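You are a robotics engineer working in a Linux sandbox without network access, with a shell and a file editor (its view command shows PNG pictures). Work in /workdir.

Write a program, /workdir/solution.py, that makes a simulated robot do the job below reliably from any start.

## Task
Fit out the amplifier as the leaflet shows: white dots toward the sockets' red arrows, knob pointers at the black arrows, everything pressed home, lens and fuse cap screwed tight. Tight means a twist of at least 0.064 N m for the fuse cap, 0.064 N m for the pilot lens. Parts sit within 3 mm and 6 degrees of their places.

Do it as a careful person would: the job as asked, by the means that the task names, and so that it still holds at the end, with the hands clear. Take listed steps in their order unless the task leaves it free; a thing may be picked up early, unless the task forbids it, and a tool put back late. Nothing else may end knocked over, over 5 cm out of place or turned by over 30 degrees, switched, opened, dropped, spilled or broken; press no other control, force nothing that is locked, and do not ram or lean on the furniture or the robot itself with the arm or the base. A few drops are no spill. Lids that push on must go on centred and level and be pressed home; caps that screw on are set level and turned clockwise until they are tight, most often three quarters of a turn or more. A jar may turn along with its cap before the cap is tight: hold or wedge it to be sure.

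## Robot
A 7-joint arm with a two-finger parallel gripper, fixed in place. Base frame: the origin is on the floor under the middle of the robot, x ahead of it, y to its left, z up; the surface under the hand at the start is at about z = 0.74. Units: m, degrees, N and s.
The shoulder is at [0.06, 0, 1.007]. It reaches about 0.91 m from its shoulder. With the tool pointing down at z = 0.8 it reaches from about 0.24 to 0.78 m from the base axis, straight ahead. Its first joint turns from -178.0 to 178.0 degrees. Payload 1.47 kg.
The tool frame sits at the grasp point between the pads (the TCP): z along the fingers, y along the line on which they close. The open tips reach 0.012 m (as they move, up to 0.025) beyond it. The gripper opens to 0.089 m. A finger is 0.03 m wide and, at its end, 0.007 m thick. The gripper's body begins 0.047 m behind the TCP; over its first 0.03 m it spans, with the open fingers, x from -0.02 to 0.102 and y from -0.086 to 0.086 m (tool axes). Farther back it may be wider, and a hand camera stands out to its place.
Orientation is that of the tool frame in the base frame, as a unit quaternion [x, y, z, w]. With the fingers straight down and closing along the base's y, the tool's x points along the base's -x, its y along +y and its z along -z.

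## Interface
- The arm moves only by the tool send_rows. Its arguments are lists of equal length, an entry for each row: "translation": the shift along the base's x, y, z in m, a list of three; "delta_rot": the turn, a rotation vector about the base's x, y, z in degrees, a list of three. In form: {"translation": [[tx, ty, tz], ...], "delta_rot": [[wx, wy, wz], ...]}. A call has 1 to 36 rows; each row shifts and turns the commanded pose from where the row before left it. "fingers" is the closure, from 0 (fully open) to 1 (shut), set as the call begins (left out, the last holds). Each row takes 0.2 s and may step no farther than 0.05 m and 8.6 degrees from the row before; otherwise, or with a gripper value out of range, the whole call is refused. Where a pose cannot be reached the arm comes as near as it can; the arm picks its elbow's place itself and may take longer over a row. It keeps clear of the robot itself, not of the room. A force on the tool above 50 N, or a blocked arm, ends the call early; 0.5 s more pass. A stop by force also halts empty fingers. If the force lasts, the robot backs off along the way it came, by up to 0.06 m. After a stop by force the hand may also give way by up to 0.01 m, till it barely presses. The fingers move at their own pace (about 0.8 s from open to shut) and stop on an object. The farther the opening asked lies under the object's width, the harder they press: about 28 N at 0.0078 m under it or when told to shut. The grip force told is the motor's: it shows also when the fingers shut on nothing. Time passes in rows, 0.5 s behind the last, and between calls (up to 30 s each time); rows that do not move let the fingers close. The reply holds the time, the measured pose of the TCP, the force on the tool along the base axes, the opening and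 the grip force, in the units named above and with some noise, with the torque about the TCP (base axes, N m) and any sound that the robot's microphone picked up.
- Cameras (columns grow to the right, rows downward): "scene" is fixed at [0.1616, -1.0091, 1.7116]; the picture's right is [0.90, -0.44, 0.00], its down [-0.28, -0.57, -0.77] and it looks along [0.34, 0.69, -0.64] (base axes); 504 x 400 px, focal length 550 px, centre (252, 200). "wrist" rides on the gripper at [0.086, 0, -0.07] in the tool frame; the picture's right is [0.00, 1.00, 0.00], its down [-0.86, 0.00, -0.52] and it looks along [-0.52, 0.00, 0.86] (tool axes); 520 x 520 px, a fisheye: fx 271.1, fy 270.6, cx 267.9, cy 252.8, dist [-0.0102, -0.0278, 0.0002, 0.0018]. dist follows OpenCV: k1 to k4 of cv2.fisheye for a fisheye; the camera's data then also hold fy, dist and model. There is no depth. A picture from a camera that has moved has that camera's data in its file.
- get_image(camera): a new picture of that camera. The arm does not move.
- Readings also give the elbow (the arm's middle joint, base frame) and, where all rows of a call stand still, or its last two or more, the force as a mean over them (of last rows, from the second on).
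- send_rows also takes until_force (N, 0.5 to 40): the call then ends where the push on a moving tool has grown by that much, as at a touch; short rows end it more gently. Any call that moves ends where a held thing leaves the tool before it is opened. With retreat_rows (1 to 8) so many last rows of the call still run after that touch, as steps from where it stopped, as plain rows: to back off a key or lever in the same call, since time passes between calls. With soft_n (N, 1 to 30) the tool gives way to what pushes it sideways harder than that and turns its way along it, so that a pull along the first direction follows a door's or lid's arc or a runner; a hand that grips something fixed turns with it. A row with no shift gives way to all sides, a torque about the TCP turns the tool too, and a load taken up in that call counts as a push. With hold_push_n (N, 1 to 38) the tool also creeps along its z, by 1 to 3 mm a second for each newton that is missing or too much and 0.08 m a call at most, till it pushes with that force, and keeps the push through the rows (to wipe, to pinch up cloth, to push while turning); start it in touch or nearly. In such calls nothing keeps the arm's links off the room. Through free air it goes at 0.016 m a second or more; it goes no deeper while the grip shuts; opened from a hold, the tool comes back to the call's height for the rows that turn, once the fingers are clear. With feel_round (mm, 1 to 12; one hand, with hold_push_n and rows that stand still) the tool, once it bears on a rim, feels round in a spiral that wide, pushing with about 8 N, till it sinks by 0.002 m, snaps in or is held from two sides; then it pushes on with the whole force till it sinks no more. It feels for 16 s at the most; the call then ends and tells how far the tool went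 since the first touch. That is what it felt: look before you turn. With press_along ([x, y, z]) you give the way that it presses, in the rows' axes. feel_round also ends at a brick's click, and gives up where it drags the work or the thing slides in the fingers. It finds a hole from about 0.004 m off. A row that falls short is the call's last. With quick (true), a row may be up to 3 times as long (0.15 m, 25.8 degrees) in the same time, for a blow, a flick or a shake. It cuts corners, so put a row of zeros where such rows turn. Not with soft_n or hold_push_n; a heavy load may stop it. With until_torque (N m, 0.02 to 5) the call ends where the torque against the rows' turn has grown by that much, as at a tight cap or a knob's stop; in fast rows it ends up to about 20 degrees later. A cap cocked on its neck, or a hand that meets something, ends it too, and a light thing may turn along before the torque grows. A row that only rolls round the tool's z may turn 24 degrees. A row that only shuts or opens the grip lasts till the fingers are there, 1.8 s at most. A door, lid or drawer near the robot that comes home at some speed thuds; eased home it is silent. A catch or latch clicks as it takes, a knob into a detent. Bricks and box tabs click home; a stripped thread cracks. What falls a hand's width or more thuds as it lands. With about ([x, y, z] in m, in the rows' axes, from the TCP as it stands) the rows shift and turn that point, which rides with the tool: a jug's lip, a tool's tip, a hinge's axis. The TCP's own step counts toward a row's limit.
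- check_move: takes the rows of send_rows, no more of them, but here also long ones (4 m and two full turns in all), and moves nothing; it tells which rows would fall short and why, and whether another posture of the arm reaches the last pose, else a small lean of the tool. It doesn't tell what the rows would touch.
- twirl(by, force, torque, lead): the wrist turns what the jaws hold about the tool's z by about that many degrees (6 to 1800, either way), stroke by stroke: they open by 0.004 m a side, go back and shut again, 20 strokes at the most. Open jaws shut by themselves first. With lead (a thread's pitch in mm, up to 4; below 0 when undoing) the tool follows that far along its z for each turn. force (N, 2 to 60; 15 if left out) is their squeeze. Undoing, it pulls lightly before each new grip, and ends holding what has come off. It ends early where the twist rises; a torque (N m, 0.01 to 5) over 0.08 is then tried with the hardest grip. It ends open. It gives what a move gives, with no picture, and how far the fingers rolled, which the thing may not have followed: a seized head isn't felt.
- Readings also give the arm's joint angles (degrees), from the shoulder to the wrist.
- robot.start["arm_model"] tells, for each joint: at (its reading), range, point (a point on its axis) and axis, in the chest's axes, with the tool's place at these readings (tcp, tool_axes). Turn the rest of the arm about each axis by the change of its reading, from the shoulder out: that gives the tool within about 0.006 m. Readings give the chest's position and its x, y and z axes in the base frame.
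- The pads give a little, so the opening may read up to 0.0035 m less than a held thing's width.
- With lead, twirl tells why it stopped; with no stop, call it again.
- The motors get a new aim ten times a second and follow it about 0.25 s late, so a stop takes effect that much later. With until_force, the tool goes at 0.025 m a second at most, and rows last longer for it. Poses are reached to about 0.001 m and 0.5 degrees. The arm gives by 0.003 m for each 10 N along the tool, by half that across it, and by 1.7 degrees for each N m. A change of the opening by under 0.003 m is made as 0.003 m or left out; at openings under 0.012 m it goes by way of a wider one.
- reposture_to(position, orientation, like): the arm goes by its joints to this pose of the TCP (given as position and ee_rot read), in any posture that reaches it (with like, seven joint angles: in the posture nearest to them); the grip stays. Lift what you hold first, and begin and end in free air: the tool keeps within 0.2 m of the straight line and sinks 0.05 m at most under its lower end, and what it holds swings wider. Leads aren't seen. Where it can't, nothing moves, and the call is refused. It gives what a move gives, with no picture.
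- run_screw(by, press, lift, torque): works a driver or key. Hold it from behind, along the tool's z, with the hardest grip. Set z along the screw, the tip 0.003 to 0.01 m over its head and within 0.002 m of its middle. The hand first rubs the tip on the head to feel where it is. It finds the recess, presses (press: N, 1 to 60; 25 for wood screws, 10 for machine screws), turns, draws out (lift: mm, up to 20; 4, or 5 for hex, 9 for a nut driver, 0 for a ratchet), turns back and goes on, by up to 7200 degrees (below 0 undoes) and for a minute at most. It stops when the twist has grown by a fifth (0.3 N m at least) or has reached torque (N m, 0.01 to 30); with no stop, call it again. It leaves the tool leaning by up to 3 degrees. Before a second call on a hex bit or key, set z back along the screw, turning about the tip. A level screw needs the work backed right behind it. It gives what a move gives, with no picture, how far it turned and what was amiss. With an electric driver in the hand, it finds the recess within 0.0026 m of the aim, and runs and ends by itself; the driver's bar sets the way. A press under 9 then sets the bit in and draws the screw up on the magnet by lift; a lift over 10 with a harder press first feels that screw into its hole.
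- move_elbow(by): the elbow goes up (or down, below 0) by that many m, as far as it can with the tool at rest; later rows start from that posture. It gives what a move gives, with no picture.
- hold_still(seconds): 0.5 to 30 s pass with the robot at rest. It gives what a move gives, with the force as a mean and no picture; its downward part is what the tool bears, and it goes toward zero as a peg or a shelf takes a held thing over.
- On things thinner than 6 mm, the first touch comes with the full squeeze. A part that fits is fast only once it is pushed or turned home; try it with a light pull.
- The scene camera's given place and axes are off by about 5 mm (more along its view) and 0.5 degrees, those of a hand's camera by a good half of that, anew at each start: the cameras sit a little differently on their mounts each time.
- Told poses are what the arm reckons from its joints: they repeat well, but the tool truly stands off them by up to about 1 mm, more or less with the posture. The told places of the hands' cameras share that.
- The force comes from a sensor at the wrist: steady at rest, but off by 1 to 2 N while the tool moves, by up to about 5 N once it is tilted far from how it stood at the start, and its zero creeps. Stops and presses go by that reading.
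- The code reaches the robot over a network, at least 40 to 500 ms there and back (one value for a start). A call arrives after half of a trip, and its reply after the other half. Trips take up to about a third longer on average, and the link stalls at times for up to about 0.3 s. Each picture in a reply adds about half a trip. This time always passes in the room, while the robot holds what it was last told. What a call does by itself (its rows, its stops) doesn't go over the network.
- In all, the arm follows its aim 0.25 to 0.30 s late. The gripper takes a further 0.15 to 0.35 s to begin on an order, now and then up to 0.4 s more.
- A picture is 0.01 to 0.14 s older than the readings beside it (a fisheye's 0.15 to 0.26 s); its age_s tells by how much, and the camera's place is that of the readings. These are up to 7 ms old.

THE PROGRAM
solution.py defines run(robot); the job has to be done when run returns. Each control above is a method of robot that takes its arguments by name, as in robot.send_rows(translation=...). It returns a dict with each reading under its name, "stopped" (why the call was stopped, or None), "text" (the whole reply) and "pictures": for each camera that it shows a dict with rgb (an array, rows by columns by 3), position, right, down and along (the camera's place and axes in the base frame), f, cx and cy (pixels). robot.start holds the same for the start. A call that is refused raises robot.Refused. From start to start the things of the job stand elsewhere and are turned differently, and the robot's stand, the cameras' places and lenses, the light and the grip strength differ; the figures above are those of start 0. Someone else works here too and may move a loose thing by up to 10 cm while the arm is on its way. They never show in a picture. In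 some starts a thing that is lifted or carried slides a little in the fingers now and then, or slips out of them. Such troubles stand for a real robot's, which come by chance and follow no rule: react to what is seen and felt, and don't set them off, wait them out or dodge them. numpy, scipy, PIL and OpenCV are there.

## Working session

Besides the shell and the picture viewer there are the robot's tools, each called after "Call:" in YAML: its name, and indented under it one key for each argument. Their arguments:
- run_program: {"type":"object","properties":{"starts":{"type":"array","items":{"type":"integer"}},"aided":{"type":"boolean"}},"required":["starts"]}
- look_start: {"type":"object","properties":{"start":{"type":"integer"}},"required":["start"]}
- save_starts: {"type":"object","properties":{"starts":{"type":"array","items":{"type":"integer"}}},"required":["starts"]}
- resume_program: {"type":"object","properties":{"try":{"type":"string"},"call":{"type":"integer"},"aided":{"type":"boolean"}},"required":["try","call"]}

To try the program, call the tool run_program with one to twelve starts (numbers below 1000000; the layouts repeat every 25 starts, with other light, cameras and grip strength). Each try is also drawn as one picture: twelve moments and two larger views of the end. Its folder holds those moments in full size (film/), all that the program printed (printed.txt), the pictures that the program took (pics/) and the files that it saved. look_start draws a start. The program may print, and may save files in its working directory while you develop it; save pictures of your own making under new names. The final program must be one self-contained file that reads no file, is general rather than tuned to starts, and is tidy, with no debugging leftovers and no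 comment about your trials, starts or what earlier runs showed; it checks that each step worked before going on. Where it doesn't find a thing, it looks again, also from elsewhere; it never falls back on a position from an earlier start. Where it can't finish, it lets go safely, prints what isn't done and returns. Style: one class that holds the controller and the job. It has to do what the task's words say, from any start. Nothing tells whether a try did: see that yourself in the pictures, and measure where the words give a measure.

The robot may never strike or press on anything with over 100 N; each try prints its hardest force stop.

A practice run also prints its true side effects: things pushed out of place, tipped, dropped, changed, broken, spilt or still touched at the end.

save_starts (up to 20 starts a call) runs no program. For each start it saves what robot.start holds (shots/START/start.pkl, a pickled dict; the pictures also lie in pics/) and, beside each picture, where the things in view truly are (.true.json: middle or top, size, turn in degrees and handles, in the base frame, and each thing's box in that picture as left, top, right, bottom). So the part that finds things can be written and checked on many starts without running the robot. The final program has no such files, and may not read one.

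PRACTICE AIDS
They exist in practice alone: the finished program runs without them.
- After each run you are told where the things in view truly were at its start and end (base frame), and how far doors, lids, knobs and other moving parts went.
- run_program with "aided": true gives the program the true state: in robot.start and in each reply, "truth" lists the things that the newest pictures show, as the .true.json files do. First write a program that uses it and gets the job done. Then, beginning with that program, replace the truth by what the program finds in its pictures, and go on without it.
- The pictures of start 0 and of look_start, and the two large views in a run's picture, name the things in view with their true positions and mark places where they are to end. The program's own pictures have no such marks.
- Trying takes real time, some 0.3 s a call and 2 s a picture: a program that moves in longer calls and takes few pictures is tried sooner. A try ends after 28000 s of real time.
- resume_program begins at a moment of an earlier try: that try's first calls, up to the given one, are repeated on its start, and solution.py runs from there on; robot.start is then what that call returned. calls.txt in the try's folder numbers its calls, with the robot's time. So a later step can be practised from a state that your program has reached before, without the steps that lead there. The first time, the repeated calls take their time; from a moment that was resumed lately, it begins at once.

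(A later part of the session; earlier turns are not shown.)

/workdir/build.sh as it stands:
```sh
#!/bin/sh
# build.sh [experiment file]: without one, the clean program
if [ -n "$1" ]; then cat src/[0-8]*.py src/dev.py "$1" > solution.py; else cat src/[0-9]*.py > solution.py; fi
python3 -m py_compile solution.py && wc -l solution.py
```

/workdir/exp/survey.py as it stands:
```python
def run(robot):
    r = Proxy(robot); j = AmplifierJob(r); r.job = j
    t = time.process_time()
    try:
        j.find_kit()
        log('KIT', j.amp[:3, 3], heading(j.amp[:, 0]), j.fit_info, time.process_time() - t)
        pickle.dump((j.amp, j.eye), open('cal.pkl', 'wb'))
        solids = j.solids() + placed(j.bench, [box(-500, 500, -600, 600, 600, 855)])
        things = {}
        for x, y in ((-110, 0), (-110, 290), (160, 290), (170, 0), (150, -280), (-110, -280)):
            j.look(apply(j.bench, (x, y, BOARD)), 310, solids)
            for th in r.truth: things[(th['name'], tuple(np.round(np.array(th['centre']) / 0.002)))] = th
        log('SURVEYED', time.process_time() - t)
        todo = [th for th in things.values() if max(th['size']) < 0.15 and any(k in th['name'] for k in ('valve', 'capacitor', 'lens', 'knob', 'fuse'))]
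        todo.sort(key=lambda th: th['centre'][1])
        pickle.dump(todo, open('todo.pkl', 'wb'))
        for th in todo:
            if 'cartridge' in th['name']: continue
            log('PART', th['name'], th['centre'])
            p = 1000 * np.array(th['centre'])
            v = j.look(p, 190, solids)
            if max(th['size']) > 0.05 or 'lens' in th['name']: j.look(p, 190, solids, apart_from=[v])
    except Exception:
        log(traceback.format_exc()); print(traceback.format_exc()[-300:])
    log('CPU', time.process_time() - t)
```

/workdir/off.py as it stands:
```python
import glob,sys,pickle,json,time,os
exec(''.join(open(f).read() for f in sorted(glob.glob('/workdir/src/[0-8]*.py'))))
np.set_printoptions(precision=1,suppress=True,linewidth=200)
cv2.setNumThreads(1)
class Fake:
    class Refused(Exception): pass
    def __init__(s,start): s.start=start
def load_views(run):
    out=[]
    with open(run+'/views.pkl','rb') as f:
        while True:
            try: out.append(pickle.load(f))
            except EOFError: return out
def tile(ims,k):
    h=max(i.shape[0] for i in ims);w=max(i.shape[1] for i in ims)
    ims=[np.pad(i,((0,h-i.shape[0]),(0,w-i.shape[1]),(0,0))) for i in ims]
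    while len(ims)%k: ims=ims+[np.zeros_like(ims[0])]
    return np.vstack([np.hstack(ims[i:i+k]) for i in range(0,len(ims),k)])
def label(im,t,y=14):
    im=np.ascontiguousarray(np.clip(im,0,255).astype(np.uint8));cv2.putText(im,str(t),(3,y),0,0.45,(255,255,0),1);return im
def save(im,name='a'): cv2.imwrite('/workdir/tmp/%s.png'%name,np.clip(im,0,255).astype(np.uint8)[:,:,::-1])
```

Call:
run_program:
  starts: [14,15]
  aided: true

```text
start 14: the program ran to its end; ended at 56 s after 36 calls; force stops 0; side effects: none; picture: runs/011_start14/film.png
truly, at the start (base frame, m): plug-in capacitor middle [0.603, -0.225, 0.765], turned -33.0 degrees; rectifier valve middle [0.517, 0.072, 0.766], turned 0.0 degrees; preamp valve middle [0.396, -0.251, 0.755], turned -171.0 degrees; preamp valve middle [0.506, -0.354, 0.755], turned -118.0 degrees; power valve middle [0.432, 0.114, 0.756], turned 2.0 degrees; power valve middle [0.645, 0.245, 0.794], turned 100.0 degrees; valve shield middle [0.676, -0.312, 0.767], turned -18.0 degrees; valve shield middle [0.433, -0.329, 0.766], turned -175.0 degrees; valve guard middle [0.526, 0.297, 0.789], turned -3.0 degrees; fuse cap middle [0.698, 0.26, 0.76], turned 175.0 degrees; pilot lens middle [0.674, 0.366, 0.757], turned 133.0 degrees; pointer knob middle [0.651, -0.219, 0.756], turned 56.0 degrees; pointer knob middle [0.697, -0.175, 0.756], turned 6.0 degrees; pointer knob middle [0.708, -0.245, 0.756], turned 100.0 degrees; amplifier leaflet middle [0.323, 0.304, 0.873], turned 90.0 degrees; amplifier chassis middle [0.635, 0.02, 0.809], turned 90.0 degrees
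truly, at the end (base frame, m): plug-in capacitor middle [0.603, -0.225, 0.765], turned -33.0 degrees; rectifier valve middle [0.517, 0.072, 0.766], turned 0.0 degrees; preamp valve middle [0.396, -0.251, 0.755], turned -171.0 degrees; preamp valve middle [0.506, -0.354, 0.755], turned -118.0 degrees; power valve middle [0.432, 0.114, 0.756], turned 2.0 degrees; power valve middle [0.645, 0.245, 0.794], turned 100.0 degrees; valve shield middle [0.676, -0.312, 0.767], turned -18.0 degrees; valve shield middle [0.433, -0.329, 0.766], turned -175.0 degrees; valve guard middle [0.526, 0.297, 0.789], turned -3.0 degrees; fuse cap middle [0.698, 0.26, 0.76], turned 175.0 degrees; pilot lens middle [0.674, 0.366, 0.757], turned 133.0 degrees; pointer knob middle [0.651, -0.219, 0.756], turned 56.0 degrees; pointer knob middle [0.697, -0.175, 0.756], turned 6.0 degrees; pointer knob middle [0.708, -0.245, 0.756], turned 100.0 degrees; amplifier chassis middle [0.635, 0.02, 0.809], turned 90.0 degrees; brown kit board middle [0.595, 0.02, 0.757], turned 90.0 degrees
Traceback (most recent call last):
  File "solution.py", line 594, in run
    todo = [th for th in things.values() if max(th['size']) < 0.15 and any(k in th['name'] for k in ('valve', 'capacitor', 'lens', 'knob', 'fuse'))]
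                                                ~~^^^^^^^^
KeyError: 'size'

start 15: the program ran to its end; ended at 41 s after 33 calls; force stops 0; side effects: none; picture: runs/011_start15/film.png
truly, at the start (base frame, m): plug-in capacitor middle [0.724, -0.337, 0.764], turned 58.0 degrees; rectifier valve middle [0.64, -0.471, 0.766], turned -15.0 degrees; preamp valve middle [0.693, -0.262, 0.784], turned -115.0 degrees; preamp valve middle [0.67, -0.014, 0.755], turned 108.0 degrees; power valve middle [0.575, -0.545, 0.763], turned 40.0 degrees; power valve middle [0.325, -0.53, 0.794], turned -125.0 degrees; valve shield middle [0.865, -0.233, 0.759], turned 42.0 degrees; valve shield middle [0.711, -0.134, 0.767], turned 115.0 degrees; valve guard middle [0.329, -0.647, 0.798], turned -45.0 degrees; fuse cap middle [0.268, -0.552, 0.76], turned -95.0 degrees; pilot lens middle [0.224, -0.602, 0.757], turned -82.0 degrees; pointer knob middle [0.629, -0.219, 0.756], turned -110.0 degrees; pointer knob middle [0.528, -0.125, 0.749], turned -147.0 degrees; pointer knob middle [0.633, -0.1, 0.756], turned 65.0 degrees; amplifier chassis middle [0.491, -0.378, 0.809], turned -135.0 degrees; brown kit board middle [0.52, -0.407, 0.757], turned -135.0 degrees
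truly, at the end (base frame, m): cartridge fuse middle [0.29, -0.474, 0.764], turned -135.0 degrees; plug-in capacitor middle [0.724, -0.337, 0.764], turned 58.0 degrees; rectifier valve middle [0.64, -0.471, 0.766], turned -15.0 degrees; preamp valve middle [0.693, -0.262, 0.784], turned -115.0 degrees; preamp valve middle [0.67, -0.014, 0.755], turned 108.0 degrees; power valve middle [0.575, -0.545, 0.763], turned 40.0 degrees; power valve middle [0.325, -0.53, 0.794], turned -125.0 degrees; valve shield middle [0.865, -0.233, 0.759], turned 42.0 degrees; valve shield middle [0.711, -0.134, 0.767], turned 115.0 degrees; valve guard middle [0.329, -0.647, 0.798], turned -45.0 degrees; fuse cap middle [0.268, -0.552, 0.76], turned -95.0 degrees; pilot lens middle [0.224, -0.602, 0.757], turned -82.0 degrees; pointer knob middle [0.629, -0.219, 0.756], turned -110.0 degrees; pointer knob middle [0.528, -0.125, 0.749], turned -147.0 degrees; pointer knob middle [0.633, -0.1, 0.756], turned 65.0 degrees; amplifier chassis middle [0.491, -0.378, 0.809], turned -135.0 degrees
Traceback (most recent call last):
  File "solution.py", line 594, in run
    todo = [th for th in things.values() if max(th['size']) < 0.15 and any(k in th['name'] for k in ('valve', 'capacitor', 'lens', 'knob', 'fuse'))]
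                                                ~~^^^^^^^^
KeyError: 'size'
```

```bash
cd /workdir; cut -c1-200 runs/011_start14/log.txt | head -40; grep KIT runs/011_start15/log.txt; python3 - <<'E'
from off import *
ims=[]
for s in (14,15):
    V=load_views(f'runs/011_start{s}')
    ims+=[v[1]['pictures']['wrist']['rgb'] for v in V[5:]]
print([ (t['name'],t.keys()) for t in V[5][1]['truth'] if 'size' not in t][:2])
save(cv2.resize(tile(ims,4),None,fx=.85,fy=.85,interpolation=cv2.INTER_AREA))
E
```

```text
   #1 t4 swing K[ -32.   54. 1024.] q[  -9   32    1   64   12   89 -129] dq1 
   #2 t5 swing K[-32.  54. 970.] q[  -9   37    2   64   12   89 -129] dq2 
   #4 pic0 wrist
   #5 t13 swing K[-36.   5. 905.] q[  7  31  -1  85 -15  66 133] dq1 
   #7 pic1 wrist
   #8 t21 swing K[-66. -57. 909.] q[   7   52    3   48   -7   91 -140] dq3 
   #10 pic2 wrist
   #11 t25 swing K[ 11. -18. 906.] q[  3  15  -2 111  11  46 -66] dq2 
   #13 pic3 wrist
   #14 t30 swing K[ 11.  18. 907.] q[  3  15   0 110 -11  47  70] dq1 
   #16 pic4 wrist
KIT [634.6  19.9   0.2] 179.8038892989175 (array([-2.6,  0.1,  0.2, -0.2, -0.4,  0. ,  0.9, -0.9, -0. ,  0.1,  0. ]), 1020, np.float64(0.20915042530849806), np.float64(0.9745098039215686)) 2.831072637
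   #17 t34 swing K[-56. -30. 966.] q[  8  22  -1  93 -12  53  44] dq1 
   #19 pic5 wrist
   #20 t37 swing K[-56. 259. 967.] q[-20  28  -1  84  -3  51  11] dq1 
   #22 pic6 wrist
   #23 t41 swing K[214. 259. 966.] q[-32 -18  -2 141   1  40  -4] dq2 
   #25 pic7 wrist
   #26 t44 swing K[224.  31. 966.] q[ -7 -34   0 152  13  49 -44] dq0 
   #28 pic8 wrist
   #29 t47 swing K[ 222.   32. 1028.] q[ -7 -44   0 152  13  49 -44] dq0 
   #30 t50 swing K[ 117. -228. 1012.] q[  18    6    4  104   17   68 -105] dq4 
   #31 t50 swing K[ 118. -226.  966.] q[  18   11    4  104   17   68 -105] dq4 
   #33 pic9 wrist
   #34 t54 swing K[ -80. -226.  965.] q[ 17  38   1  68  12  63 -47] dq1 
   #36 pic10 wrist
SURVEYED 3.362808188
Traceback (most recent call last):
  File "solution.py", line 594, in run
    todo = [th for th in things.values() if max(th['size']) < 0.15 and any(k in th['name'] for k in ('valve', 'capacitor', 'lens', 'knob', 'fuse'))]
                                                ~~^^^^^^^^
KeyError: 'size'

CPU 3.364693318
KIT [ 490.2 -379.2    1. ] -44.85525244242344 (array([ 0.7,  0.4,  1. ,  1.1, -0.4, -3.1,  0.6, -0.3,  0.1,  0.2, -0.9]), 1033, np.float64(0.24703064072914271), np.float64(0.9748305905130688)) 2.8432255200000003
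[]
```

View /workdir/tmp/a.png

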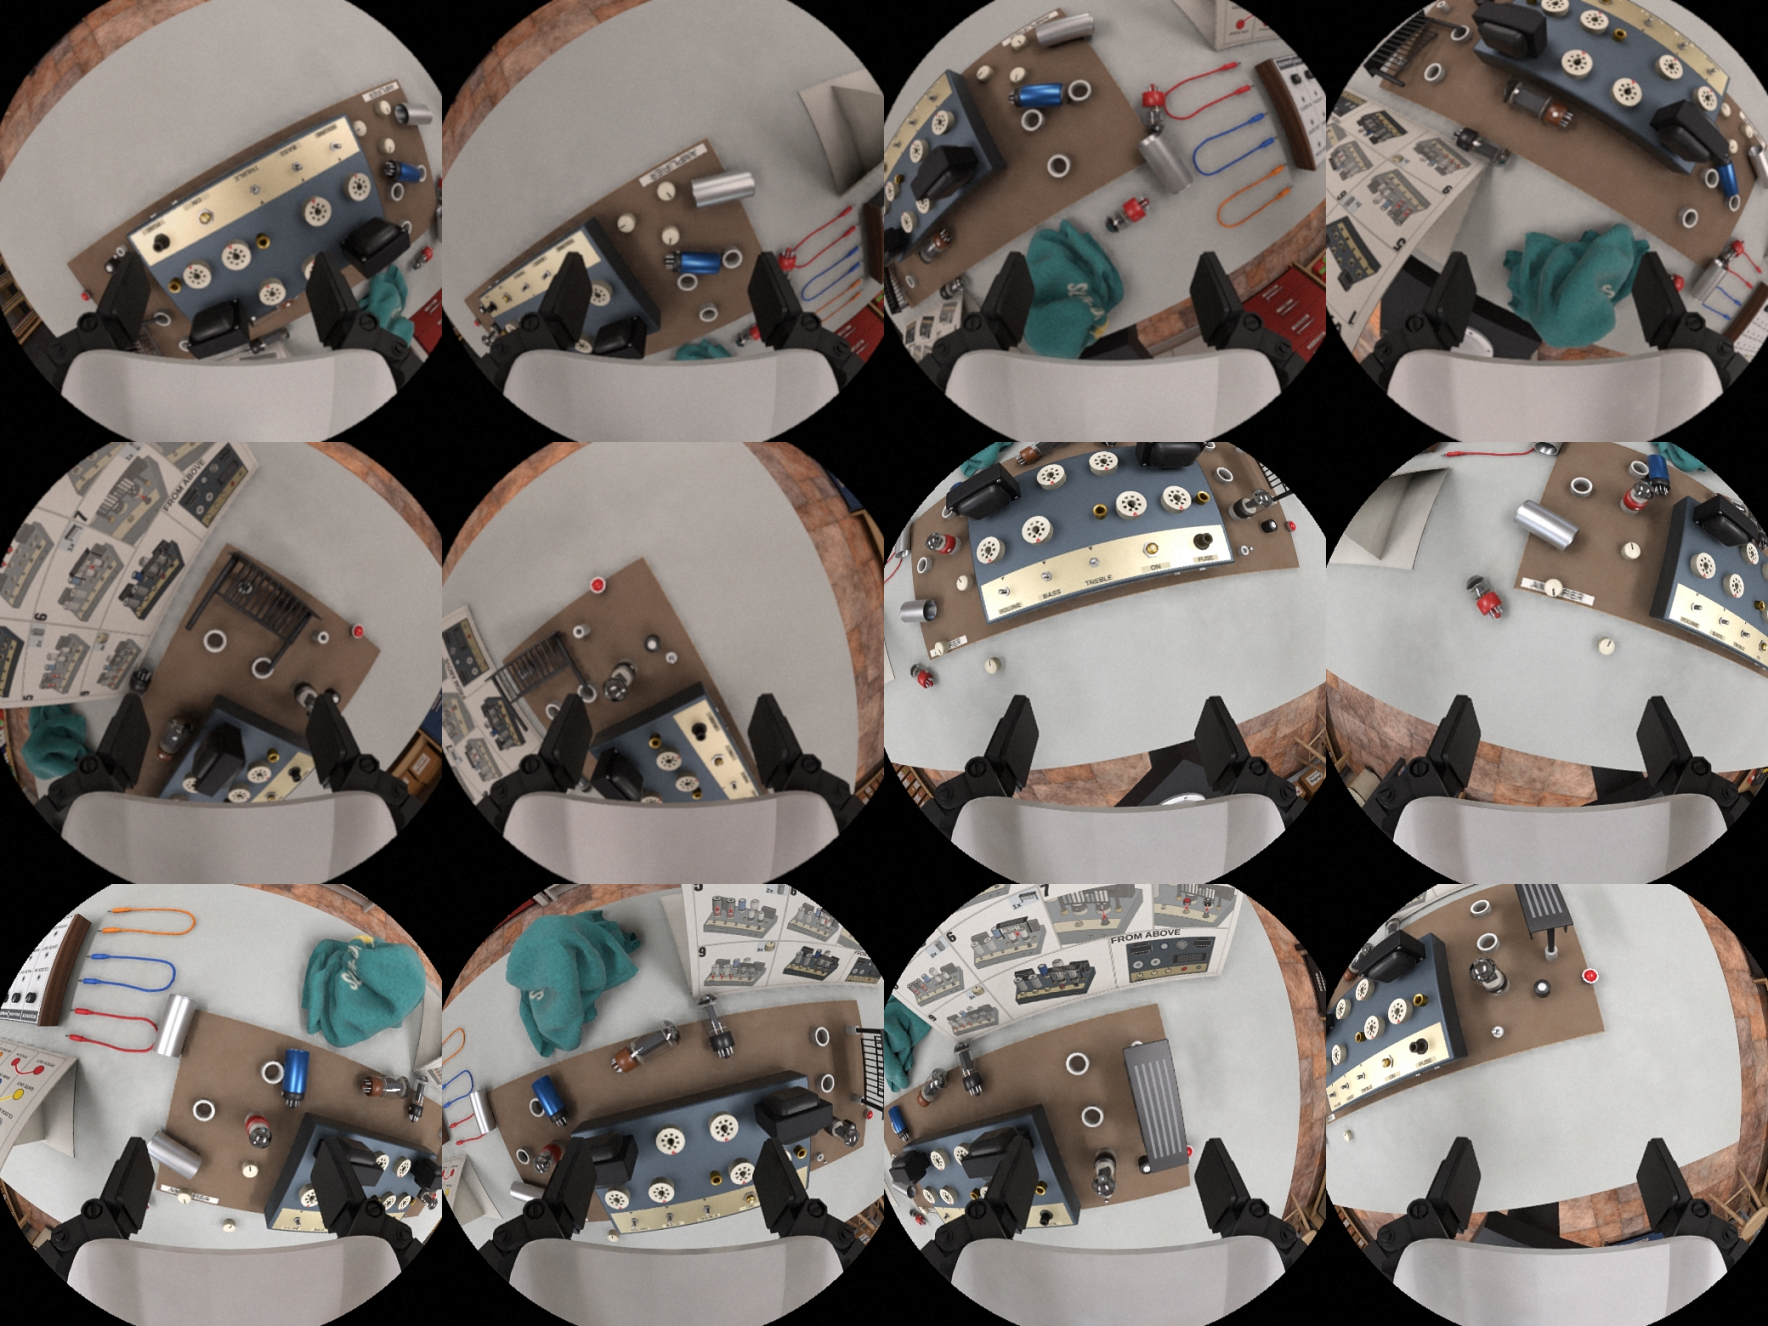

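```bash
cd /workdir; python3 - <<'E'
s=open('exp/survey.py').read()
s=s.replace("if max(th['size']) < 0.15 and any","if 'size' in th and max(th['size']) < 0.15 and any").replace("things = {}","things = {(th['name'], tuple(np.round(np.array(th['centre']) / 0.002))): th for th in robot.start['truth']}")
open('exp/survey.py','w').write(s)
E
sh build.sh exp/survey.py
```

```text
605 solution.py
```

Call:
run_program:
  starts: [0,1,2,3,4,7,9,10,13,14,15,18]
  aided: true

```text
start 0: the program ran to its end; ended at 139 s after 105 calls; force stops 0; side effects: none; picture: runs/012_start0/film.png
truly, at the start (base frame, m): plug-in capacitor middle [0.704, 0.145, 0.765], turned 27.0 degrees; rectifier valve middle [0.696, 0.062, 0.766], turned 23.0 degrees; preamp valve middle [0.756, 0.225, 0.762], turned -95.0 degrees; preamp valve middle [0.658, 0.264, 0.763], turned -31.0 degrees; power valve middle [0.706, -0.017, 0.763], turned 64.0 degrees; power valve middle [0.555, -0.245, 0.794], turned -80.0 degrees; valve shield middle [0.524, 0.308, 0.768], turned 122.0 degrees; valve shield middle [0.674, 0.337, 0.766], turned 123.0 degrees; valve guard middle [0.686, -0.322, 0.77], turned -60.0 degrees; fuse cap middle [0.526, -0.304, 0.76], turned 91.0 degrees; pilot lens middle [0.515, -0.381, 0.753], turned -43.0 degrees; pointer knob middle [0.55, 0.19, 0.756], turned -65.0 degrees; pointer knob middle [0.492, 0.19, 0.756], turned -130.0 degrees; pointer knob middle [0.492, 0.245, 0.756], turned -80.0 degrees; amplifier chassis middle [0.565, -0.02, 0.809], turned -90.0 degrees; brown kit board middle [0.605, -0.02, 0.757], turned -90.0 degrees
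truly, at the end (base frame, m): plug-in capacitor middle [0.704, 0.145, 0.765], turned 27.0 degrees; rectifier valve middle [0.696, 0.062, 0.766], turned 23.0 degrees; preamp valve middle [0.756, 0.225, 0.762], turned -95.0 degrees; preamp valve middle [0.658, 0.264, 0.763], turned -31.0 degrees; power valve middle [0.706, -0.017, 0.763], turned 64.0 degrees; power valve middle [0.555, -0.245, 0.794], turned -80.0 degrees; valve shield middle [0.524, 0.308, 0.768], turned 122.0 degrees; valve shield middle [0.674, 0.337, 0.766], turned 123.0 degrees; valve guard middle [0.686, -0.322, 0.77], turned -60.0 degrees; fuse cap middle [0.526, -0.304, 0.76], turned 91.0 degrees; pilot lens middle [0.515, -0.381, 0.753], turned -43.0 degrees; pointer knob middle [0.55, 0.19, 0.756], turned -65.0 degrees; pointer knob middle [0.492, 0.19, 0.756], turned -130.0 degrees; pointer knob middle [0.492, 0.245, 0.756], turned -80.0 degrees; red patch lead middle [0.701, 0.427, 0.742]; blue patch lead middle [0.794, 0.427, 0.742]

start 1: the program ran to its end; ended at 171 s after 105 calls; force stops 0; side effects: none; picture: runs/012_start1/film.png
truly, at the start (base frame, m): plug-in capacitor middle [0.795, -0.005, 0.756], turned -56.0 degrees; rectifier valve middle [0.726, -0.204, 0.766], turned -10.0 degrees; preamp valve middle [0.723, -0.08, 0.763], turned 104.0 degrees; preamp valve middle [0.521, 0.037, 0.763], turned -176.0 degrees; power valve middle [0.733, -0.394, 0.763], turned -145.0 degrees; power valve middle [0.369, -0.544, 0.755], turned -131.0 degrees; valve shield middle [0.52, 0.142, 0.766], turned 97.0 degrees; valve shield middle [0.651, 0.142, 0.766], turned 85.0 degrees; valve guard middle [0.64, -0.525, 0.798], turned 0.0 degrees; fuse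 cap middle [0.525, -0.465, 0.76], turned -145.0 degrees; pilot lens middle [0.518, -0.556, 0.757], turned -38.0 degrees; pointer knob middle [0.55, -0.01, 0.756], turned -65.0 degrees; pointer knob middle [0.445, 0.002, 0.753], turned 156.0 degrees; pointer knob middle [0.458, 0.099, 0.756], turned -119.0 degrees
truly, at the end (base frame, m): plug-in capacitor middle [0.795, -0.005, 0.756], turned -56.0 degrees; rectifier valve middle [0.726, -0.204, 0.766], turned -10.0 degrees; preamp valve middle [0.723, -0.08, 0.763], turned 104.0 degrees; preamp valve middle [0.521, 0.037, 0.763], turned -176.0 degrees; power valve middle [0.733, -0.394, 0.763], turned -145.0 degrees; power valve middle [0.369, -0.544, 0.755], turned -131.0 degrees; valve shield middle [0.52, 0.142, 0.766], turned 97.0 degrees; valve shield middle [0.651, 0.142, 0.766], turned 85.0 degrees; valve guard middle [0.64, -0.525, 0.798], turned 0.0 degrees; pilot lens middle [0.518, -0.556, 0.757], turned -38.0 degrees; pointer knob middle [0.55, -0.01, 0.756], turned -65.0 degrees; pointer knob middle [0.445, 0.002, 0.753], turned 156.0 degrees; pointer knob middle [0.458, 0.099, 0.756], turned -119.0 degrees; red patch lead middle [0.701, 0.227, 0.742]; blue patch lead middle [0.794, 0.227, 0.742]; red plug middle [0.678, 0.316, 0.745], turned -179.0 degrees

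start 2: the program ran to its end; ended at 126 s after 105 calls; force stops 0; side effects: none; picture: runs/012_start2/film.png
truly, at the start (base frame, m): plug-in capacitor middle [0.65, 0.244, 0.765], turned -116.0 degrees; rectifier valve middle [0.772, -0.187, 0.766], turned -59.0 degrees; preamp valve middle [0.691, 0.175, 0.763], turned -76.0 degrees; preamp valve middle [0.649, 0.317, 0.763], turned 74.0 degrees; power valve middle [0.754, -0.126, 0.763], turned 148.0 degrees; power valve middle [0.593, -0.272, 0.763], turned 63.0 degrees; valve shield middle [0.565, 0.288, 0.768], turned -112.0 degrees; valve shield middle [0.77, 0.265, 0.768], turned -121.0 degrees; valve guard middle [0.69, -0.325, 0.798], turned 0.0 degrees; fuse cap middle [0.567, -0.33, 0.76], turned -5.0 degrees; pilot lens middle [0.576, -0.403, 0.75], turned 165.0 degrees; pointer knob middle [0.589, 0.218, 0.756], turned -74.0 degrees; pointer knob middle [0.532, 0.226, 0.756], turned -144.0 degrees; pointer knob middle [0.497, 0.28, 0.753], turned 21.0 degrees
truly, at the end (base frame, m): plug-in capacitor middle [0.65, 0.244, 0.765], turned -116.0 degrees; rectifier valve middle [0.772, -0.187, 0.766], turned -59.0 degrees; preamp valve middle [0.691, 0.175, 0.763], turned -76.0 degrees; preamp valve middle [0.649, 0.317, 0.763], turned 74.0 degrees; power valve middle [0.754, -0.126, 0.763], turned 148.0 degrees; power valve middle [0.593, -0.272, 0.763], turned 63.0 degrees; valve shield middle [0.565, 0.288, 0.768], turned -112.0 degrees; valve shield middle [0.77, 0.265, 0.768], turned -121.0 degrees; valve guard middle [0.69, -0.325, 0.798], turned 0.0 degrees; fuse cap middle [0.567, -0.33, 0.76], turned -5.0 degrees; pilot lens middle [0.576, -0.403, 0.75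], turned 165.0 degrees; pointer knob middle [0.589, 0.218, 0.756], turned -74.0 degrees; pointer knob middle [0.532, 0.226, 0.756], turned -144.0 degrees; pointer knob middle [0.497, 0.28, 0.753], turned 21.0 degrees; red patch lead middle [0.751, 0.427, 0.742]; red plug middle [0.728, 0.516, 0.745], turned -179.0 degrees

start 3: the program ran to its end; ended at 123 s after 107 calls; force stops 0; side effects: none; picture: runs/012_start3/film.png
truly, at the start (base frame, m): cartridge fuse middle [0.54, -0.38, 0.764], turned -90.0 degrees; plug-in capacitor middle [0.77, -0.022, 0.765], turned 23.0 degrees; rectifier valve middle [0.786, -0.284, 0.766], turned 136.0 degrees; preamp valve middle [0.695, 0.028, 0.763], turned 80.0 degrees; preamp valve middle [0.703, 0.143, 0.763], turned 170.0 degrees; power valve middle [0.767, -0.107, 0.763], turned -96.0 degrees; power valve middle [0.536, -0.347, 0.763], turned 84.0 degrees; valve shield middle [0.5, 0.308, 0.76], turned 106.0 degrees; valve shield middle [0.798, 0.145, 0.767], turned 118.0 degrees; valve guard middle [0.69, -0.475, 0.798], turned 0.0 degrees; fuse cap middle [0.554, -0.424, 0.76], turned 20.0 degrees; pilot lens middle [0.504, -0.523, 0.754], turned 133.0 degrees; pointer knob middle [0.612, 0.019, 0.756], turned 65.0 degrees; pointer knob middle [0.527, 0.021, 0.756], turned 43.0 degrees; pointer knob middle [0.577, 0.08, 0.756], turned 61.0 degrees; amplifier chassis middle [0.615, -0.17, 0.809], turned -90.0 degrees
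truly, at the end (base frame, m): plug-in capacitor middle [0.77, -0.022, 0.765], turned 23.0 degrees; rectifier valve middle [0.786, -0.284, 0.766], turned 136.0 degrees; preamp valve middle [0.695, 0.028, 0.763], turned 80.0 degrees; preamp valve middle [0.703, 0.143, 0.763], turned 170.0 degrees; power valve middle [0.767, -0.107, 0.763], turned -96.0 degrees; power valve middle [0.536, -0.347, 0.763], turned 84.0 degrees; valve shield middle [0.5, 0.308, 0.76], turned 106.0 degrees; valve shield middle [0.798, 0.145, 0.767], turned 118.0 degrees; valve guard middle [0.69, -0.475, 0.798], turned 0.0 degrees; fuse cap middle [0.554, -0.424, 0.76], turned 20.0 degrees; pilot lens middle [0.504, -0.523, 0.754], turned 133.0 degrees; pointer knob middle [0.612, 0.019, 0.756], turned 65.0 degrees; pointer knob middle [0.527, 0.021, 0.756], turned 43.0 degrees; pointer knob middle [0.577, 0.08, 0.756], turned 61.0 degrees; red patch lead middle [0.751, 0.277, 0.742]; red plug middle [0.728, 0.366, 0.745], turned -179.0 degrees

start 4: the program ran to its end; ended at 144 s after 106 calls; force stops 0; side effects: none; picture: runs/012_start4/film.png
truly, at the start (base frame, m): plug-in capacitor middle [0.811, 0.116, 0.757], turned 66.0 degrees; rectifier valve middle [0.727, -0.27, 0.766], turned -46.0 degrees; preamp valve middle [0.707, -0.049, 0.763], turned -7.0 degrees; preamp valve middle [0.47, 0.116, 0.763], turned -152.0 degrees; power valve middle [0.58, -0.495, 0.763], turned -67.0 degrees; power valve middle [0.444, -0.475, 0.761], turned -108.0 degrees; valve shield middle [0.563, 0.101, 0.768], turned -126.0 degrees; valve shield middle [0.697, 0.119, 0.767], turned 154.0 degrees; valve guard middle [0.64, -0.525, 0.798], turned 0.0 degrees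; fuse cap middle [0.49, -0.48, 0.76], turned -90.0 degrees; pilot lens middle [0.492, -0.622, 0.75], turned 174.0 degrees; pointer knob middle [0.538, 0.032, 0.756], turned 62.0 degrees; pointer knob middle [0.476, -0.019, 0.756], turned 16.0 degrees; pointer knob middle [0.469, 0.047, 0.756], turned 10.0 degrees; amplifier chassis middle [0.565, -0.22, 0.809], turned -90.0 degrees
truly, at the end (base frame, m): plug-in capacitor middle [0.811, 0.116, 0.757], turned 66.0 degrees; rectifier valve middle [0.727, -0.27, 0.766], turned -46.0 degrees; preamp valve middle [0.707, -0.049, 0.763], turned -7.0 degrees; preamp valve middle [0.47, 0.116, 0.763], turned -152.0 degrees; power valve middle [0.58, -0.495, 0.763], turned -67.0 degrees; power valve middle [0.444, -0.475, 0.761], turned -108.0 degrees; valve shield middle [0.563, 0.101, 0.768], turned -126.0 degrees; valve shield middle [0.697, 0.119, 0.767], turned 154.0 degrees; valve guard middle [0.64, -0.525, 0.798], turned 0.0 degrees; fuse cap middle [0.49, -0.48, 0.76], turned -90.0 degrees; pilot lens middle [0.492, -0.622, 0.75], turned 174.0 degrees; pointer knob middle [0.538, 0.032, 0.756], turned 62.0 degrees; pointer knob middle [0.476, -0.019, 0.756], turned 16.0 degrees; pointer knob middle [0.469, 0.047, 0.756], turned 10.0 degrees; red patch lead middle [0.701, 0.227, 0.742]; blue patch lead middle [0.794, 0.227, 0.742]

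start 7: the program ran to its end; ended at 129 s after 107 calls; force stops 0; side effects: none; picture: runs/012_start7/film.png
truly, at the start (base frame, m): cartridge fuse middle [0.49, -0.18, 0.764], turned -90.0 degrees; plug-in capacitor middle [0.736, 0.191, 0.765], turned 19.0 degrees; rectifier valve middle [0.72, -0.165, 0.766], turned 76.0 degrees; preamp valve middle [0.625, 0.255, 0.784], turned -70.0 degrees; preamp valve middle [0.394, 0.368, 0.755], turned -177.0 degrees; power valve middle [0.737, 0.001, 0.763], turned -101.0 degrees; power valve middle [0.457, -0.323, 0.762], turned -147.0 degrees; valve shield middle [0.495, 0.353, 0.767], turned 148.0 degrees; valve shield middle [0.718, 0.315, 0.768], turned -117.0 degrees; valve guard middle [0.64, -0.275, 0.798], turned 0.0 degrees; fuse cap middle [0.457, -0.265, 0.76], turned -66.0 degrees; pilot lens middle [0.522, -0.296, 0.757], turned 169.0 degrees; pointer knob middle [0.55, 0.24, 0.756], turned -65.0 degrees; pointer knob middle [0.441, 0.183, 0.749], turned 36.0 degrees; pointer knob middle [0.442, 0.296, 0.749], turned -60.0 degrees; amplifier chassis middle [0.565, 0.03, 0.809], turned -90.0 degrees
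truly, at the end (base frame, m): plug-in capacitor middle [0.736, 0.191, 0.765], turned 19.0 degrees; rectifier valve middle [0.72, -0.165, 0.766], turned 76.0 degrees; preamp valve middle [0.625, 0.255, 0.784], turned -70.0 degrees; preamp valve middle [0.394, 0.368, 0.755], turned -177.0 degrees; power valve middle [0.737, 0.001, 0.763], turned -101.0 degrees; power valve middle [0.457, -0.323, 0.762], turned -147.0 degrees; valve shield middle [0.495, 0.353, 0.767], turned 148.0 degrees; valve shield middle [0.718, 0.315, 0.768], turned -117.0 degrees; valve guard middle [0.64, -0.275, 0.798], turned 0.0 degrees; fuse cap middle [0.457, -0.265, 0.76], turned -66.0 degrees; pilot lens middle [0.522, -0.296, 0.757], turned 169.0 degrees; pointer knob middle [0.55, 0.24, 0.756], turned -65.0 degrees; pointer knob middle [0.441, 0.183, 0.749], turned 36.0 degrees; pointer knob middle [0.442, 0.296, 0.749], turned -60.0 degrees; red patch lead middle [0.701, 0.477, 0.742]; red plug middle [0.678, 0.566, 0.745], turned -179.0 degrees

start 9: the program ran to its end; ended at 162 s after 106 calls; force stops 0; side effects: none; picture: runs/012_start9/film.png
truly, at the start (base frame, m): cartridge fuse middle [0.49, -0.23, 0.764], turned -90.0 degrees; plug-in capacitor middle [0.707, 0.238, 0.765], turned -88.0 degrees; rectifier valve middle [0.703, -0.193, 0.766], turned 123.0 degrees; preamp valve middle [0.623, 0.251, 0.763], turned 68.0 degrees; preamp valve middle [0.638, 0.32, 0.763], turned 28.0 degrees; power valve middle [0.736, 0.0, 0.763], turned 13.0 degrees; power valve middle [0.555, -0.245, 0.794], turned -80.0 degrees; valve shield middle [0.495, 0.291, 0.768], turned -88.0 degrees; valve shield middle [0.56, 0.272, 0.768], turned -21.0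 degrees; valve guard middle [0.64, -0.325, 0.798], turned 0.0 degrees; fuse cap middle [0.482, -0.316, 0.76], turned -178.0 degrees; pilot lens middle [0.523, -0.4, 0.749], turned -132.0 degrees; pointer knob middle [0.55, 0.19, 0.756], turned -65.0 degrees; pointer knob middle [0.492, 0.19, 0.756], turned -130.0 degrees; pointer knob middle [0.492, 0.245, 0.756], turned -80.0 degrees; amplifier chassis middle [0.565, -0.02, 0.809], turned -90.0 degrees
truly, at the end (base frame, m): plug-in capacitor middle [0.707, 0.238, 0.765], turned -88.0 degrees; rectifier valve middle [0.703, -0.193, 0.766], turned 123.0 degrees; preamp valve middle [0.623, 0.251, 0.763], turned 68.0 degrees; preamp valve middle [0.638, 0.32, 0.763], turned 28.0 degrees; power valve middle [0.736, 0.0, 0.763], turned 13.0 degrees; power valve middle [0.555, -0.245, 0.794], turned -80.0 degrees; valve shield middle [0.495, 0.291, 0.768], turned -88.0 degrees; valve shield middle [0.56, 0.272, 0.768], turned -21.0 degrees; valve guard middle [0.64, -0.325, 0.798], turned 0.0 degrees; fuse cap middle [0.482, -0.316, 0.76], turned -178.0 degrees; pilot lens middle [0.523, -0.4, 0.749], turned -132.0 degrees; pointer knob middle [0.55, 0.19, 0.756], turned -65.0 degrees; pointer knob middle [0.492, 0.19, 0.756], turned -130.0 degrees; pointer knob middle [0.492, 0.245, 0.756], turned -80.0 degrees; red patch lead middle [0.701, 0.427, 0.742]; red plug middle [0.678, 0.516, 0.745], turned -179.0 degrees

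start 10: the program ran to its end; ended at 134 s after 106 calls; force stops 0; side effects: none; picture: runs/012_start10/film.png
truly, at the start (base frame, m): plug-in capacitor middle [0.714, 0.069, 0.765], turned 76.0 degrees; rectifier valve middle [0.731, -0.336, 0.766], turned -138.0 degrees; preamp valve middle [0.625, 0.105, 0.784], turned -70.0 degrees; preamp valve middle [0.625, 0.18, 0.784], turned -105.0 degrees; power valve middle [0.745, -0.225, 0.763], turned 44.0 degrees; power valve middle [0.333, -0.345, 0.755], turned 166.0 degrees; valve shield middle [0.563, 0.215, 0.767], turned 65.0 degrees; valve shield middle [0.75, 0.181, 0.767], turned -165.0 degrees; valve guard middle [0.64, -0.425, 0.798], turned 0.0 degrees; fuse cap middle [0.533, -0.405, 0.76], turned -119.0 degrees; pilot lens middle [0.513, -0.481, 0.753], turned -59.0 degrees; pointer knob middle [0.55, 0.09, 0.756], turned -65.0 degrees; pointer knob middle [0.469, 0.09, 0.756], turned 1.0 degrees; pointer knob middle [0.479, 0.193, 0.756], turned 114.0 degrees
truly, at the end (base frame, m): plug-in capacitor middle [0.714, 0.069, 0.765], turned 76.0 degrees; preamp valve middle [0.625, 0.105, 0.784], turned -70.0 degrees; preamp valve middle [0.625, 0.18, 0.784], turned -105.0 degrees; power valve middle [0.745, -0.225, 0.763], turned 44.0 degrees; power valve middle [0.333, -0.345, 0.755], turned 166.0 degrees; valve shield middle [0.563, 0.215, 0.767], turned 65.0 degrees; valve shield middle [0.75, 0.181, 0.767], turned -165.0 degrees; valve guard middle [0.64, -0.425, 0.798], turned 0.0 degrees; fuse cap middle [0.533, -0.405, 0.76], turned -119.0 degrees; pilot lens middle [0.513, -0.481, 0.753], turned -59.0 degrees; pointer knob middle [0.55, 0.09, 0.756],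 turned -65.0 degrees; pointer knob middle [0.469, 0.09, 0.756], turned 1.0 degrees; pointer knob middle [0.479, 0.193, 0.756], turned 114.0 degrees; red patch lead middle [0.701, 0.327, 0.742]; red plug middle [0.678, 0.416, 0.745], turned -179.0 degrees; blue patch lead middle [0.794, 0.328, 0.742]

start 13: the program ran to its end; ended at 162 s after 107 calls; force stops 0; side effects: none; picture: runs/012_start13/film.png
truly, at the start (base frame, m): plug-in capacitor middle [0.834, 0.27, 0.757], turned -79.0 degrees; rectifier valve middle [0.714, -0.199, 0.766], turned 0.0 degrees; preamp valve middle [0.641, 0.296, 0.763], turned -164.0 degrees; preamp valve middle [0.513, 0.263, 0.763], turned 64.0 degrees; power valve middle [0.792, -0.043, 0.763], turned -163.0 degrees; power valve middle [0.571, -0.284, 0.763], turned -71.0 degrees; valve shield middle [0.756, 0.321, 0.768], turned 129.0 degrees; valve shield middle [0.767, 0.41, 0.76], turned 98.0 degrees; valve guard middle [0.707, -0.28, 0.77], turned -17.0 degrees; fuse cap middle [0.509, -0.223, 0.76], turned -122.0 degrees; pilot lens middle [0.506, -0.275, 0.757], turned -96.0 degrees; pointer knob middle [0.6, 0.24, 0.756], turned -65.0 degrees; pointer knob middle [0.56, 0.258, 0.756], turned -81.0 degrees; pointer knob middle [0.521, 0.337, 0.756], turned -52.0 degrees; amplifier chassis middle [0.615, 0.03, 0.809], turned -90.0 degrees; brown kit board middle [0.655, 0.03, 0.757], turned -90.0 degrees
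truly, at the end (base frame, m): plug-in capacitor middle [0.834, 0.27, 0.757], turned -79.0 degrees; rectifier valve middle [0.714, -0.199, 0.766], turned 0.0 degrees; preamp valve middle [0.641, 0.296, 0.763], turned -164.0 degrees; preamp valve middle [0.513, 0.263, 0.763], turned 64.0 degrees; power valve middle [0.792, -0.043, 0.763], turned -163.0 degrees; power valve middle [0.571, -0.284, 0.763], turned -71.0 degrees; valve shield middle [0.756, 0.321, 0.768], turned 129.0 degrees; valve shield middle [0.767, 0.41, 0.76], turned 98.0 degrees; valve guard middle [0.707, -0.28, 0.77], turned -17.0 degrees; fuse cap middle [0.509, -0.223, 0.76], turned -122.0 degrees; pilot lens middle [0.506, -0.275, 0.757], turned -96.0 degrees; pointer knob middle [0.6, 0.24, 0.756], turned -65.0 degrees; pointer knob middle [0.56, 0.258, 0.756], turned -81.0 degrees; pointer knob middle [0.521, 0.337, 0.756], turned -52.0 degrees; red patch lead middle [0.751, 0.477, 0.742]; blue patch lead middle [0.844, 0.477, 0.742]

start 14: the program ran to its end; ended at 146 s after 108 calls; force stops 0; side effects: none; picture: runs/012_start14/film.png
truly, at the start (base frame, m): plug-in capacitor middle [0.603, -0.225, 0.765], turned -33.0 degrees; rectifier valve middle [0.517, 0.072, 0.766], turned 0.0 degrees; preamp valve middle [0.396, -0.251, 0.755], turned -171.0 degrees; preamp valve middle [0.506, -0.354, 0.755], turned -118.0 degrees; power valve middle [0.432, 0.114, 0.756], turned 2.0 degrees; power valve middle [0.645, 0.245, 0.794], turned 100.0 degrees; valve shield middle [0.676, -0.312, 0.767], turned -18.0 degrees; valve shield middle [0.433, -0.329, 0.766], turned -175.0 degrees; valve guard middle [0.526, 0.297, 0.789], turned -3.0 degrees; fuse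 cap middle [0.698, 0.26, 0.76], turned 175.0 degrees; pilot lens middle [0.674, 0.366, 0.757], turned 133.0 degrees; pointer knob middle [0.651, -0.219, 0.756], turned 56.0 degrees; pointer knob middle [0.697, -0.175, 0.756], turned 6.0 degrees; pointer knob middle [0.708, -0.245, 0.756], turned 100.0 degrees; amplifier leaflet middle [0.323, 0.304, 0.873], turned 90.0 degrees; amplifier chassis middle [0.635, 0.02, 0.809], turned 90.0 degrees
truly, at the end (base frame, m): cartridge fuse middle [0.71, 0.23, 0.764], turned 90.0 degrees; plug-in capacitor middle [0.603, -0.225, 0.765], turned -33.0 degrees; rectifier valve middle [0.517, 0.072, 0.766], turned 0.0 degrees; preamp valve middle [0.396, -0.251, 0.755], turned -171.0 degrees; preamp valve middle [0.506, -0.354, 0.755], turned -118.0 degrees; power valve middle [0.432, 0.114, 0.756], turned 2.0 degrees; power valve middle [0.645, 0.245, 0.794], turned 100.0 degrees; valve shield middle [0.676, -0.312, 0.767], turned -18.0 degrees; valve shield middle [0.433, -0.329, 0.766], turned -175.0 degrees; valve guard middle [0.526, 0.297, 0.789], turned -3.0 degrees; fuse cap middle [0.698, 0.26, 0.76], turned 175.0 degrees; pilot lens middle [0.674, 0.366, 0.757], turned 133.0 degrees; pointer knob middle [0.651, -0.219, 0.756], turned 56.0 degrees; pointer knob middle [0.697, -0.175, 0.756], turned 6.0 degrees; pointer knob middle [0.708, -0.245, 0.756], turned 100.0 degrees; amplifier leaflet middle [0.323, 0.304, 0.873], turned 90.0 degrees

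start 15: the program ran to its end; ended at 118 s after 106 calls; force stops 0; side effects: none; picture: runs/012_start15/film.png
truly, at the start (base frame, m): plug-in capacitor middle [0.724, -0.337, 0.764], turned 58.0 degrees; rectifier valve middle [0.64, -0.471, 0.766], turned -15.0 degrees; preamp valve middle [0.693, -0.262, 0.784], turned -115.0 degrees; preamp valve middle [0.67, -0.014, 0.755], turned 108.0 degrees; power valve middle [0.575, -0.545, 0.763], turned 40.0 degrees; power valve middle [0.325, -0.53, 0.794], turned -125.0 degrees; valve shield middle [0.865, -0.233, 0.759], turned 42.0 degrees; valve shield middle [0.711, -0.134, 0.767], turned 115.0 degrees; valve guard middle [0.329, -0.647, 0.798], turned -45.0 degrees; fuse cap middle [0.268, -0.552, 0.76], turned -95.0 degrees; pilot lens middle [0.224, -0.602, 0.757], turned -82.0 degrees; pointer knob middle [0.629, -0.219, 0.756], turned -110.0 degrees; pointer knob middle [0.528, -0.125, 0.749], turned -147.0 degrees; pointer knob middle [0.633, -0.1, 0.756], turned 65.0 degrees; amplifier chassis middle [0.491, -0.378, 0.809], turned -135.0 degrees; brown kit board middle [0.52, -0.407, 0.757], turned -135.0 degrees
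truly, at the end (base frame, m): preamp valve middle [0.67, -0.014, 0.755], turned 108.0 degrees; power valve middle [0.575, -0.545, 0.763], turned 40.0 degrees; power valve middle [0.325, -0.53, 0.794], turned -125.0 degrees; valve shield middle [0.865, -0.233, 0.759], turned 42.0 degrees; valve shield middle [0.711, -0.134, 0.767], turned 115.0 degrees; valve guard middle [0.329, -0.647, 0.798], turned -45.0 degrees; fuse cap middle [0.268, -0.552, 0.76], turned -95.0 degrees; pilot lens middle [0.224, -0.602, 0.757], turned -82.0 degrees; pointer knob middle [0.629, -0.219, 0.756], turned -110.0 degrees; pointer knob middle [0.528, -0.125, 0.749], turned -147.0 degrees; pointer knob middle [0.633, -0.1, 0.756], turned 65.0 degrees; red patch lead middle [0.904, -0.158, 0.742]; red plug middle [0.95, -0.079, 0.745], turned 136.0 degrees; red plug middle [0.981, -0.11, 0.745], turned 141.0 degrees; patch chart middle [1.0, 0.153, 0.873], turned 45.0 degrees; blue patch lead middle [0.97, -0.224, 0.742]

start 18: the program ran to its end; ended at 129 s after 106 calls; force stops 0; side effects: none; picture: runs/012_start18/film.png
truly, at the start (base frame, m): plug-in capacitor middle [0.738, 0.223, 0.765], turned -168.0 degrees; rectifier valve middle [0.716, 0.077, 0.766], turned 103.0 degrees; preamp valve middle [0.78, 0.393, 0.758], turned 105.0 degrees; preamp valve middle [0.583, 0.371, 0.763], turned -161.0 degrees; power valve middle [0.739, -0.009, 0.763], turned -152.0 degrees; power valve middle [0.536, -0.204, 0.763], turned 18.0 degrees; valve shield middle [0.468, 0.352, 0.768], turned 170.0 degrees; valve shield middle [0.695, 0.455, 0.759], turned 75.0 degrees; valve guard middle [0.618, -0.169, 0.777], turned -47.0 degrees; fuse cap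 middle [0.477, -0.193, 0.76], turned 127.0 degrees; pilot lens middle [0.47, -0.257, 0.757], turned 156.0 degrees; pointer knob middle [0.55, 0.29, 0.756], turned -65.0 degrees; pointer knob middle [0.469, 0.277, 0.756], turned -47.0 degrees; pointer knob middle [0.491, 0.442, 0.749], turned -36.0 degrees; amplifier chassis middle [0.565, 0.08, 0.809], turned -90.0 degrees; brown kit board middle [0.605, 0.08, 0.757], turned -90.0 degrees
truly, at the end (base frame, m): plug-in capacitor middle [0.738, 0.223, 0.765], turned -168.0 degrees; rectifier valve middle [0.716, 0.077, 0.766], turned 103.0 degrees; preamp valve middle [0.78, 0.393, 0.758], turned 105.0 degrees; preamp valve middle [0.583, 0.371, 0.763], turned -161.0 degrees; power valve middle [0.739, -0.009, 0.763], turned -152.0 degrees; power valve middle [0.536, -0.204, 0.763], turned 18.0 degrees; valve shield middle [0.468, 0.352, 0.768], turned 170.0 degrees; valve shield middle [0.695, 0.455, 0.759], turned 75.0 degrees; valve guard middle [0.618, -0.169, 0.777], turned -47.0 degrees; fuse cap middle [0.477, -0.193, 0.76], turned 127.0 degrees; pilot lens middle [0.47, -0.257, 0.757], turned 156.0 degrees; pointer knob middle [0.55, 0.29, 0.756], turned -65.0 degrees; pointer knob middle [0.469, 0.277, 0.756], turned -47.0 degrees; pointer knob middle [0.491, 0.442, 0.749], turned -36.0 degrees; red patch lead middle [0.701, 0.527, 0.742]; blue patch lead middle [0.794, 0.527, 0.742]
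```

```bash
cd /workdir; grep -h -E "KIT|CPU|Error|Trouble" runs/012_*/log.txt | cut -c1-220
```

```text
KIT [565.7 -18.3   2.8] 0.15244516679792972 (array([-0.3, -2.3,  2.8,  0.2, -0.3, -2. ,  2.1,  4. ,  0.1,  0. ,  0.1]), 1046, np.float64(0.22216731961107983), np.float64(0.9722753346080306)) 2.8937777789999997
CPU 5.84196439
KIT [ 565.3 -219.9    0.4] -0.1521041825764715 (array([-2.7,  0.1,  0.4, -0.2, -0.4,  2.2, -3.2,  2.8, -0.1, -0.2, -0.2]), 1043, np.float64(0.2462533954412602), np.float64(0.9769894534995206)) 2.836197139
CPU 5.786711309
KIT [ 564.3 -120.8    0.3] -0.36381057325318616 (array([ 0.3, -0.8,  0.3, -0.4, -0.5, -3.3,  0.3,  1.9, -0.1,  0. ,  0.2]), 998, np.float64(0.2092937055618652), np.float64(0.9709418837675351)) 2.70112516
CPU 5.64471374
KIT [614.3  30.    1.5] -0.015592859675135221 (array([ 0.3,  4. ,  1.5, -0. , -0.3,  2.8,  0.5, -0. ,  0.2,  0.1,  0.1]), 1055, np.float64(0.23881288339711393), np.float64(0.9677725118483412)) 2.7881543989999997
CPU 5.793411165999999
KIT [634.6  19.9  -0.1] 179.6919592848017 (array([-2.6,  0.1, -0.1, -0.3, -0.4,  0.2,  0.8, -0.6,  0. ,  0.1,  0.1]), 1028, np.float64(0.21852817441526295), np.float64(0.9727626459143969)) 2.915826589
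CPU 5.894602149000001
KIT [ 490.3 -379.3    0.4] -44.88262070227246 (array([ 0.8,  0.3,  0.4,  1.1, -0.4, -2.9,  0.4,  0.1,  0.1,  0.2, -0.8]), 1037, np.float64(0.24246037491064315), np.float64(0.9643201542912246)) 2.88765993
CPU 6.022186517
KIT [564.4  80.    1.5] -0.1278787174708523 (array([-1.6,  2. ,  1.5, -0.1, -0.5,  0.3, -2.3,  4.2,  0. ,  0.1,  0.2]), 988, np.float64(0.22752989342577018), np.float64(0.9777327935222672)) 2.9837857779999997
CPU 5.975986847
KIT [615.3 -21.1   0.7] -0.19217314418418752 (array([-0.7,  0.9,  0.7, -0.2, -0.4, -0.7, -0.4,  0.7, -0.2, -0.1, -0.1]), 1048, np.float64(0.25047435221632713), np.float64(0.9885496183206107)) 2.730250219
CPU 5.657257709
KIT [ 614.6 -169.8    1.1] -0.26271701237949246 (array([ 2.6, -1.8,  1.1, -0.3, -0.4,  1.8,  1.9,  3.2, -0. ,  0.2,  0.6]), 1019, np.float64(0.25028763383536157), np.float64(0.9538763493621197)) 2.72843577
CPU 5.779322079
KIT [ 565.5 -219.8    0.6] -0.055720320161121294 (array([-2.5,  0.2,  0.6, -0.1, -0.4, -1.3, -0.6,  3.2,  0. , -0.2,  0.1]), 1039, np.float64(0.268977182226633), np.float64(0.973051010587103)) 2.752600249
CPU 5.694613137
KIT [564.4  30.5   0.8] 0.10664858876556851 (array([ 2.4, -3.5,  0.8,  0.1, -0.4, -1.5,  2.8,  3.6, -0.2,  0.2,  0.1]), 1043, np.float64(0.23486715534443992), np.float64(0.9712368168744008)) 2.7602709500000002
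CPU 5.703860327999999
KIT [563.8 -20.6   3. ] -0.14419183545209688 (array([-4.2,  1.4,  3. , -0.1, -0.5, -2.6,  0.5, -2.7,  0.3,  0. ,  0.3]), 1046, np.float64(0.2135260610773466), np.float64(0.988527724665392)) 2.87650144
CPU 5.803883305
```

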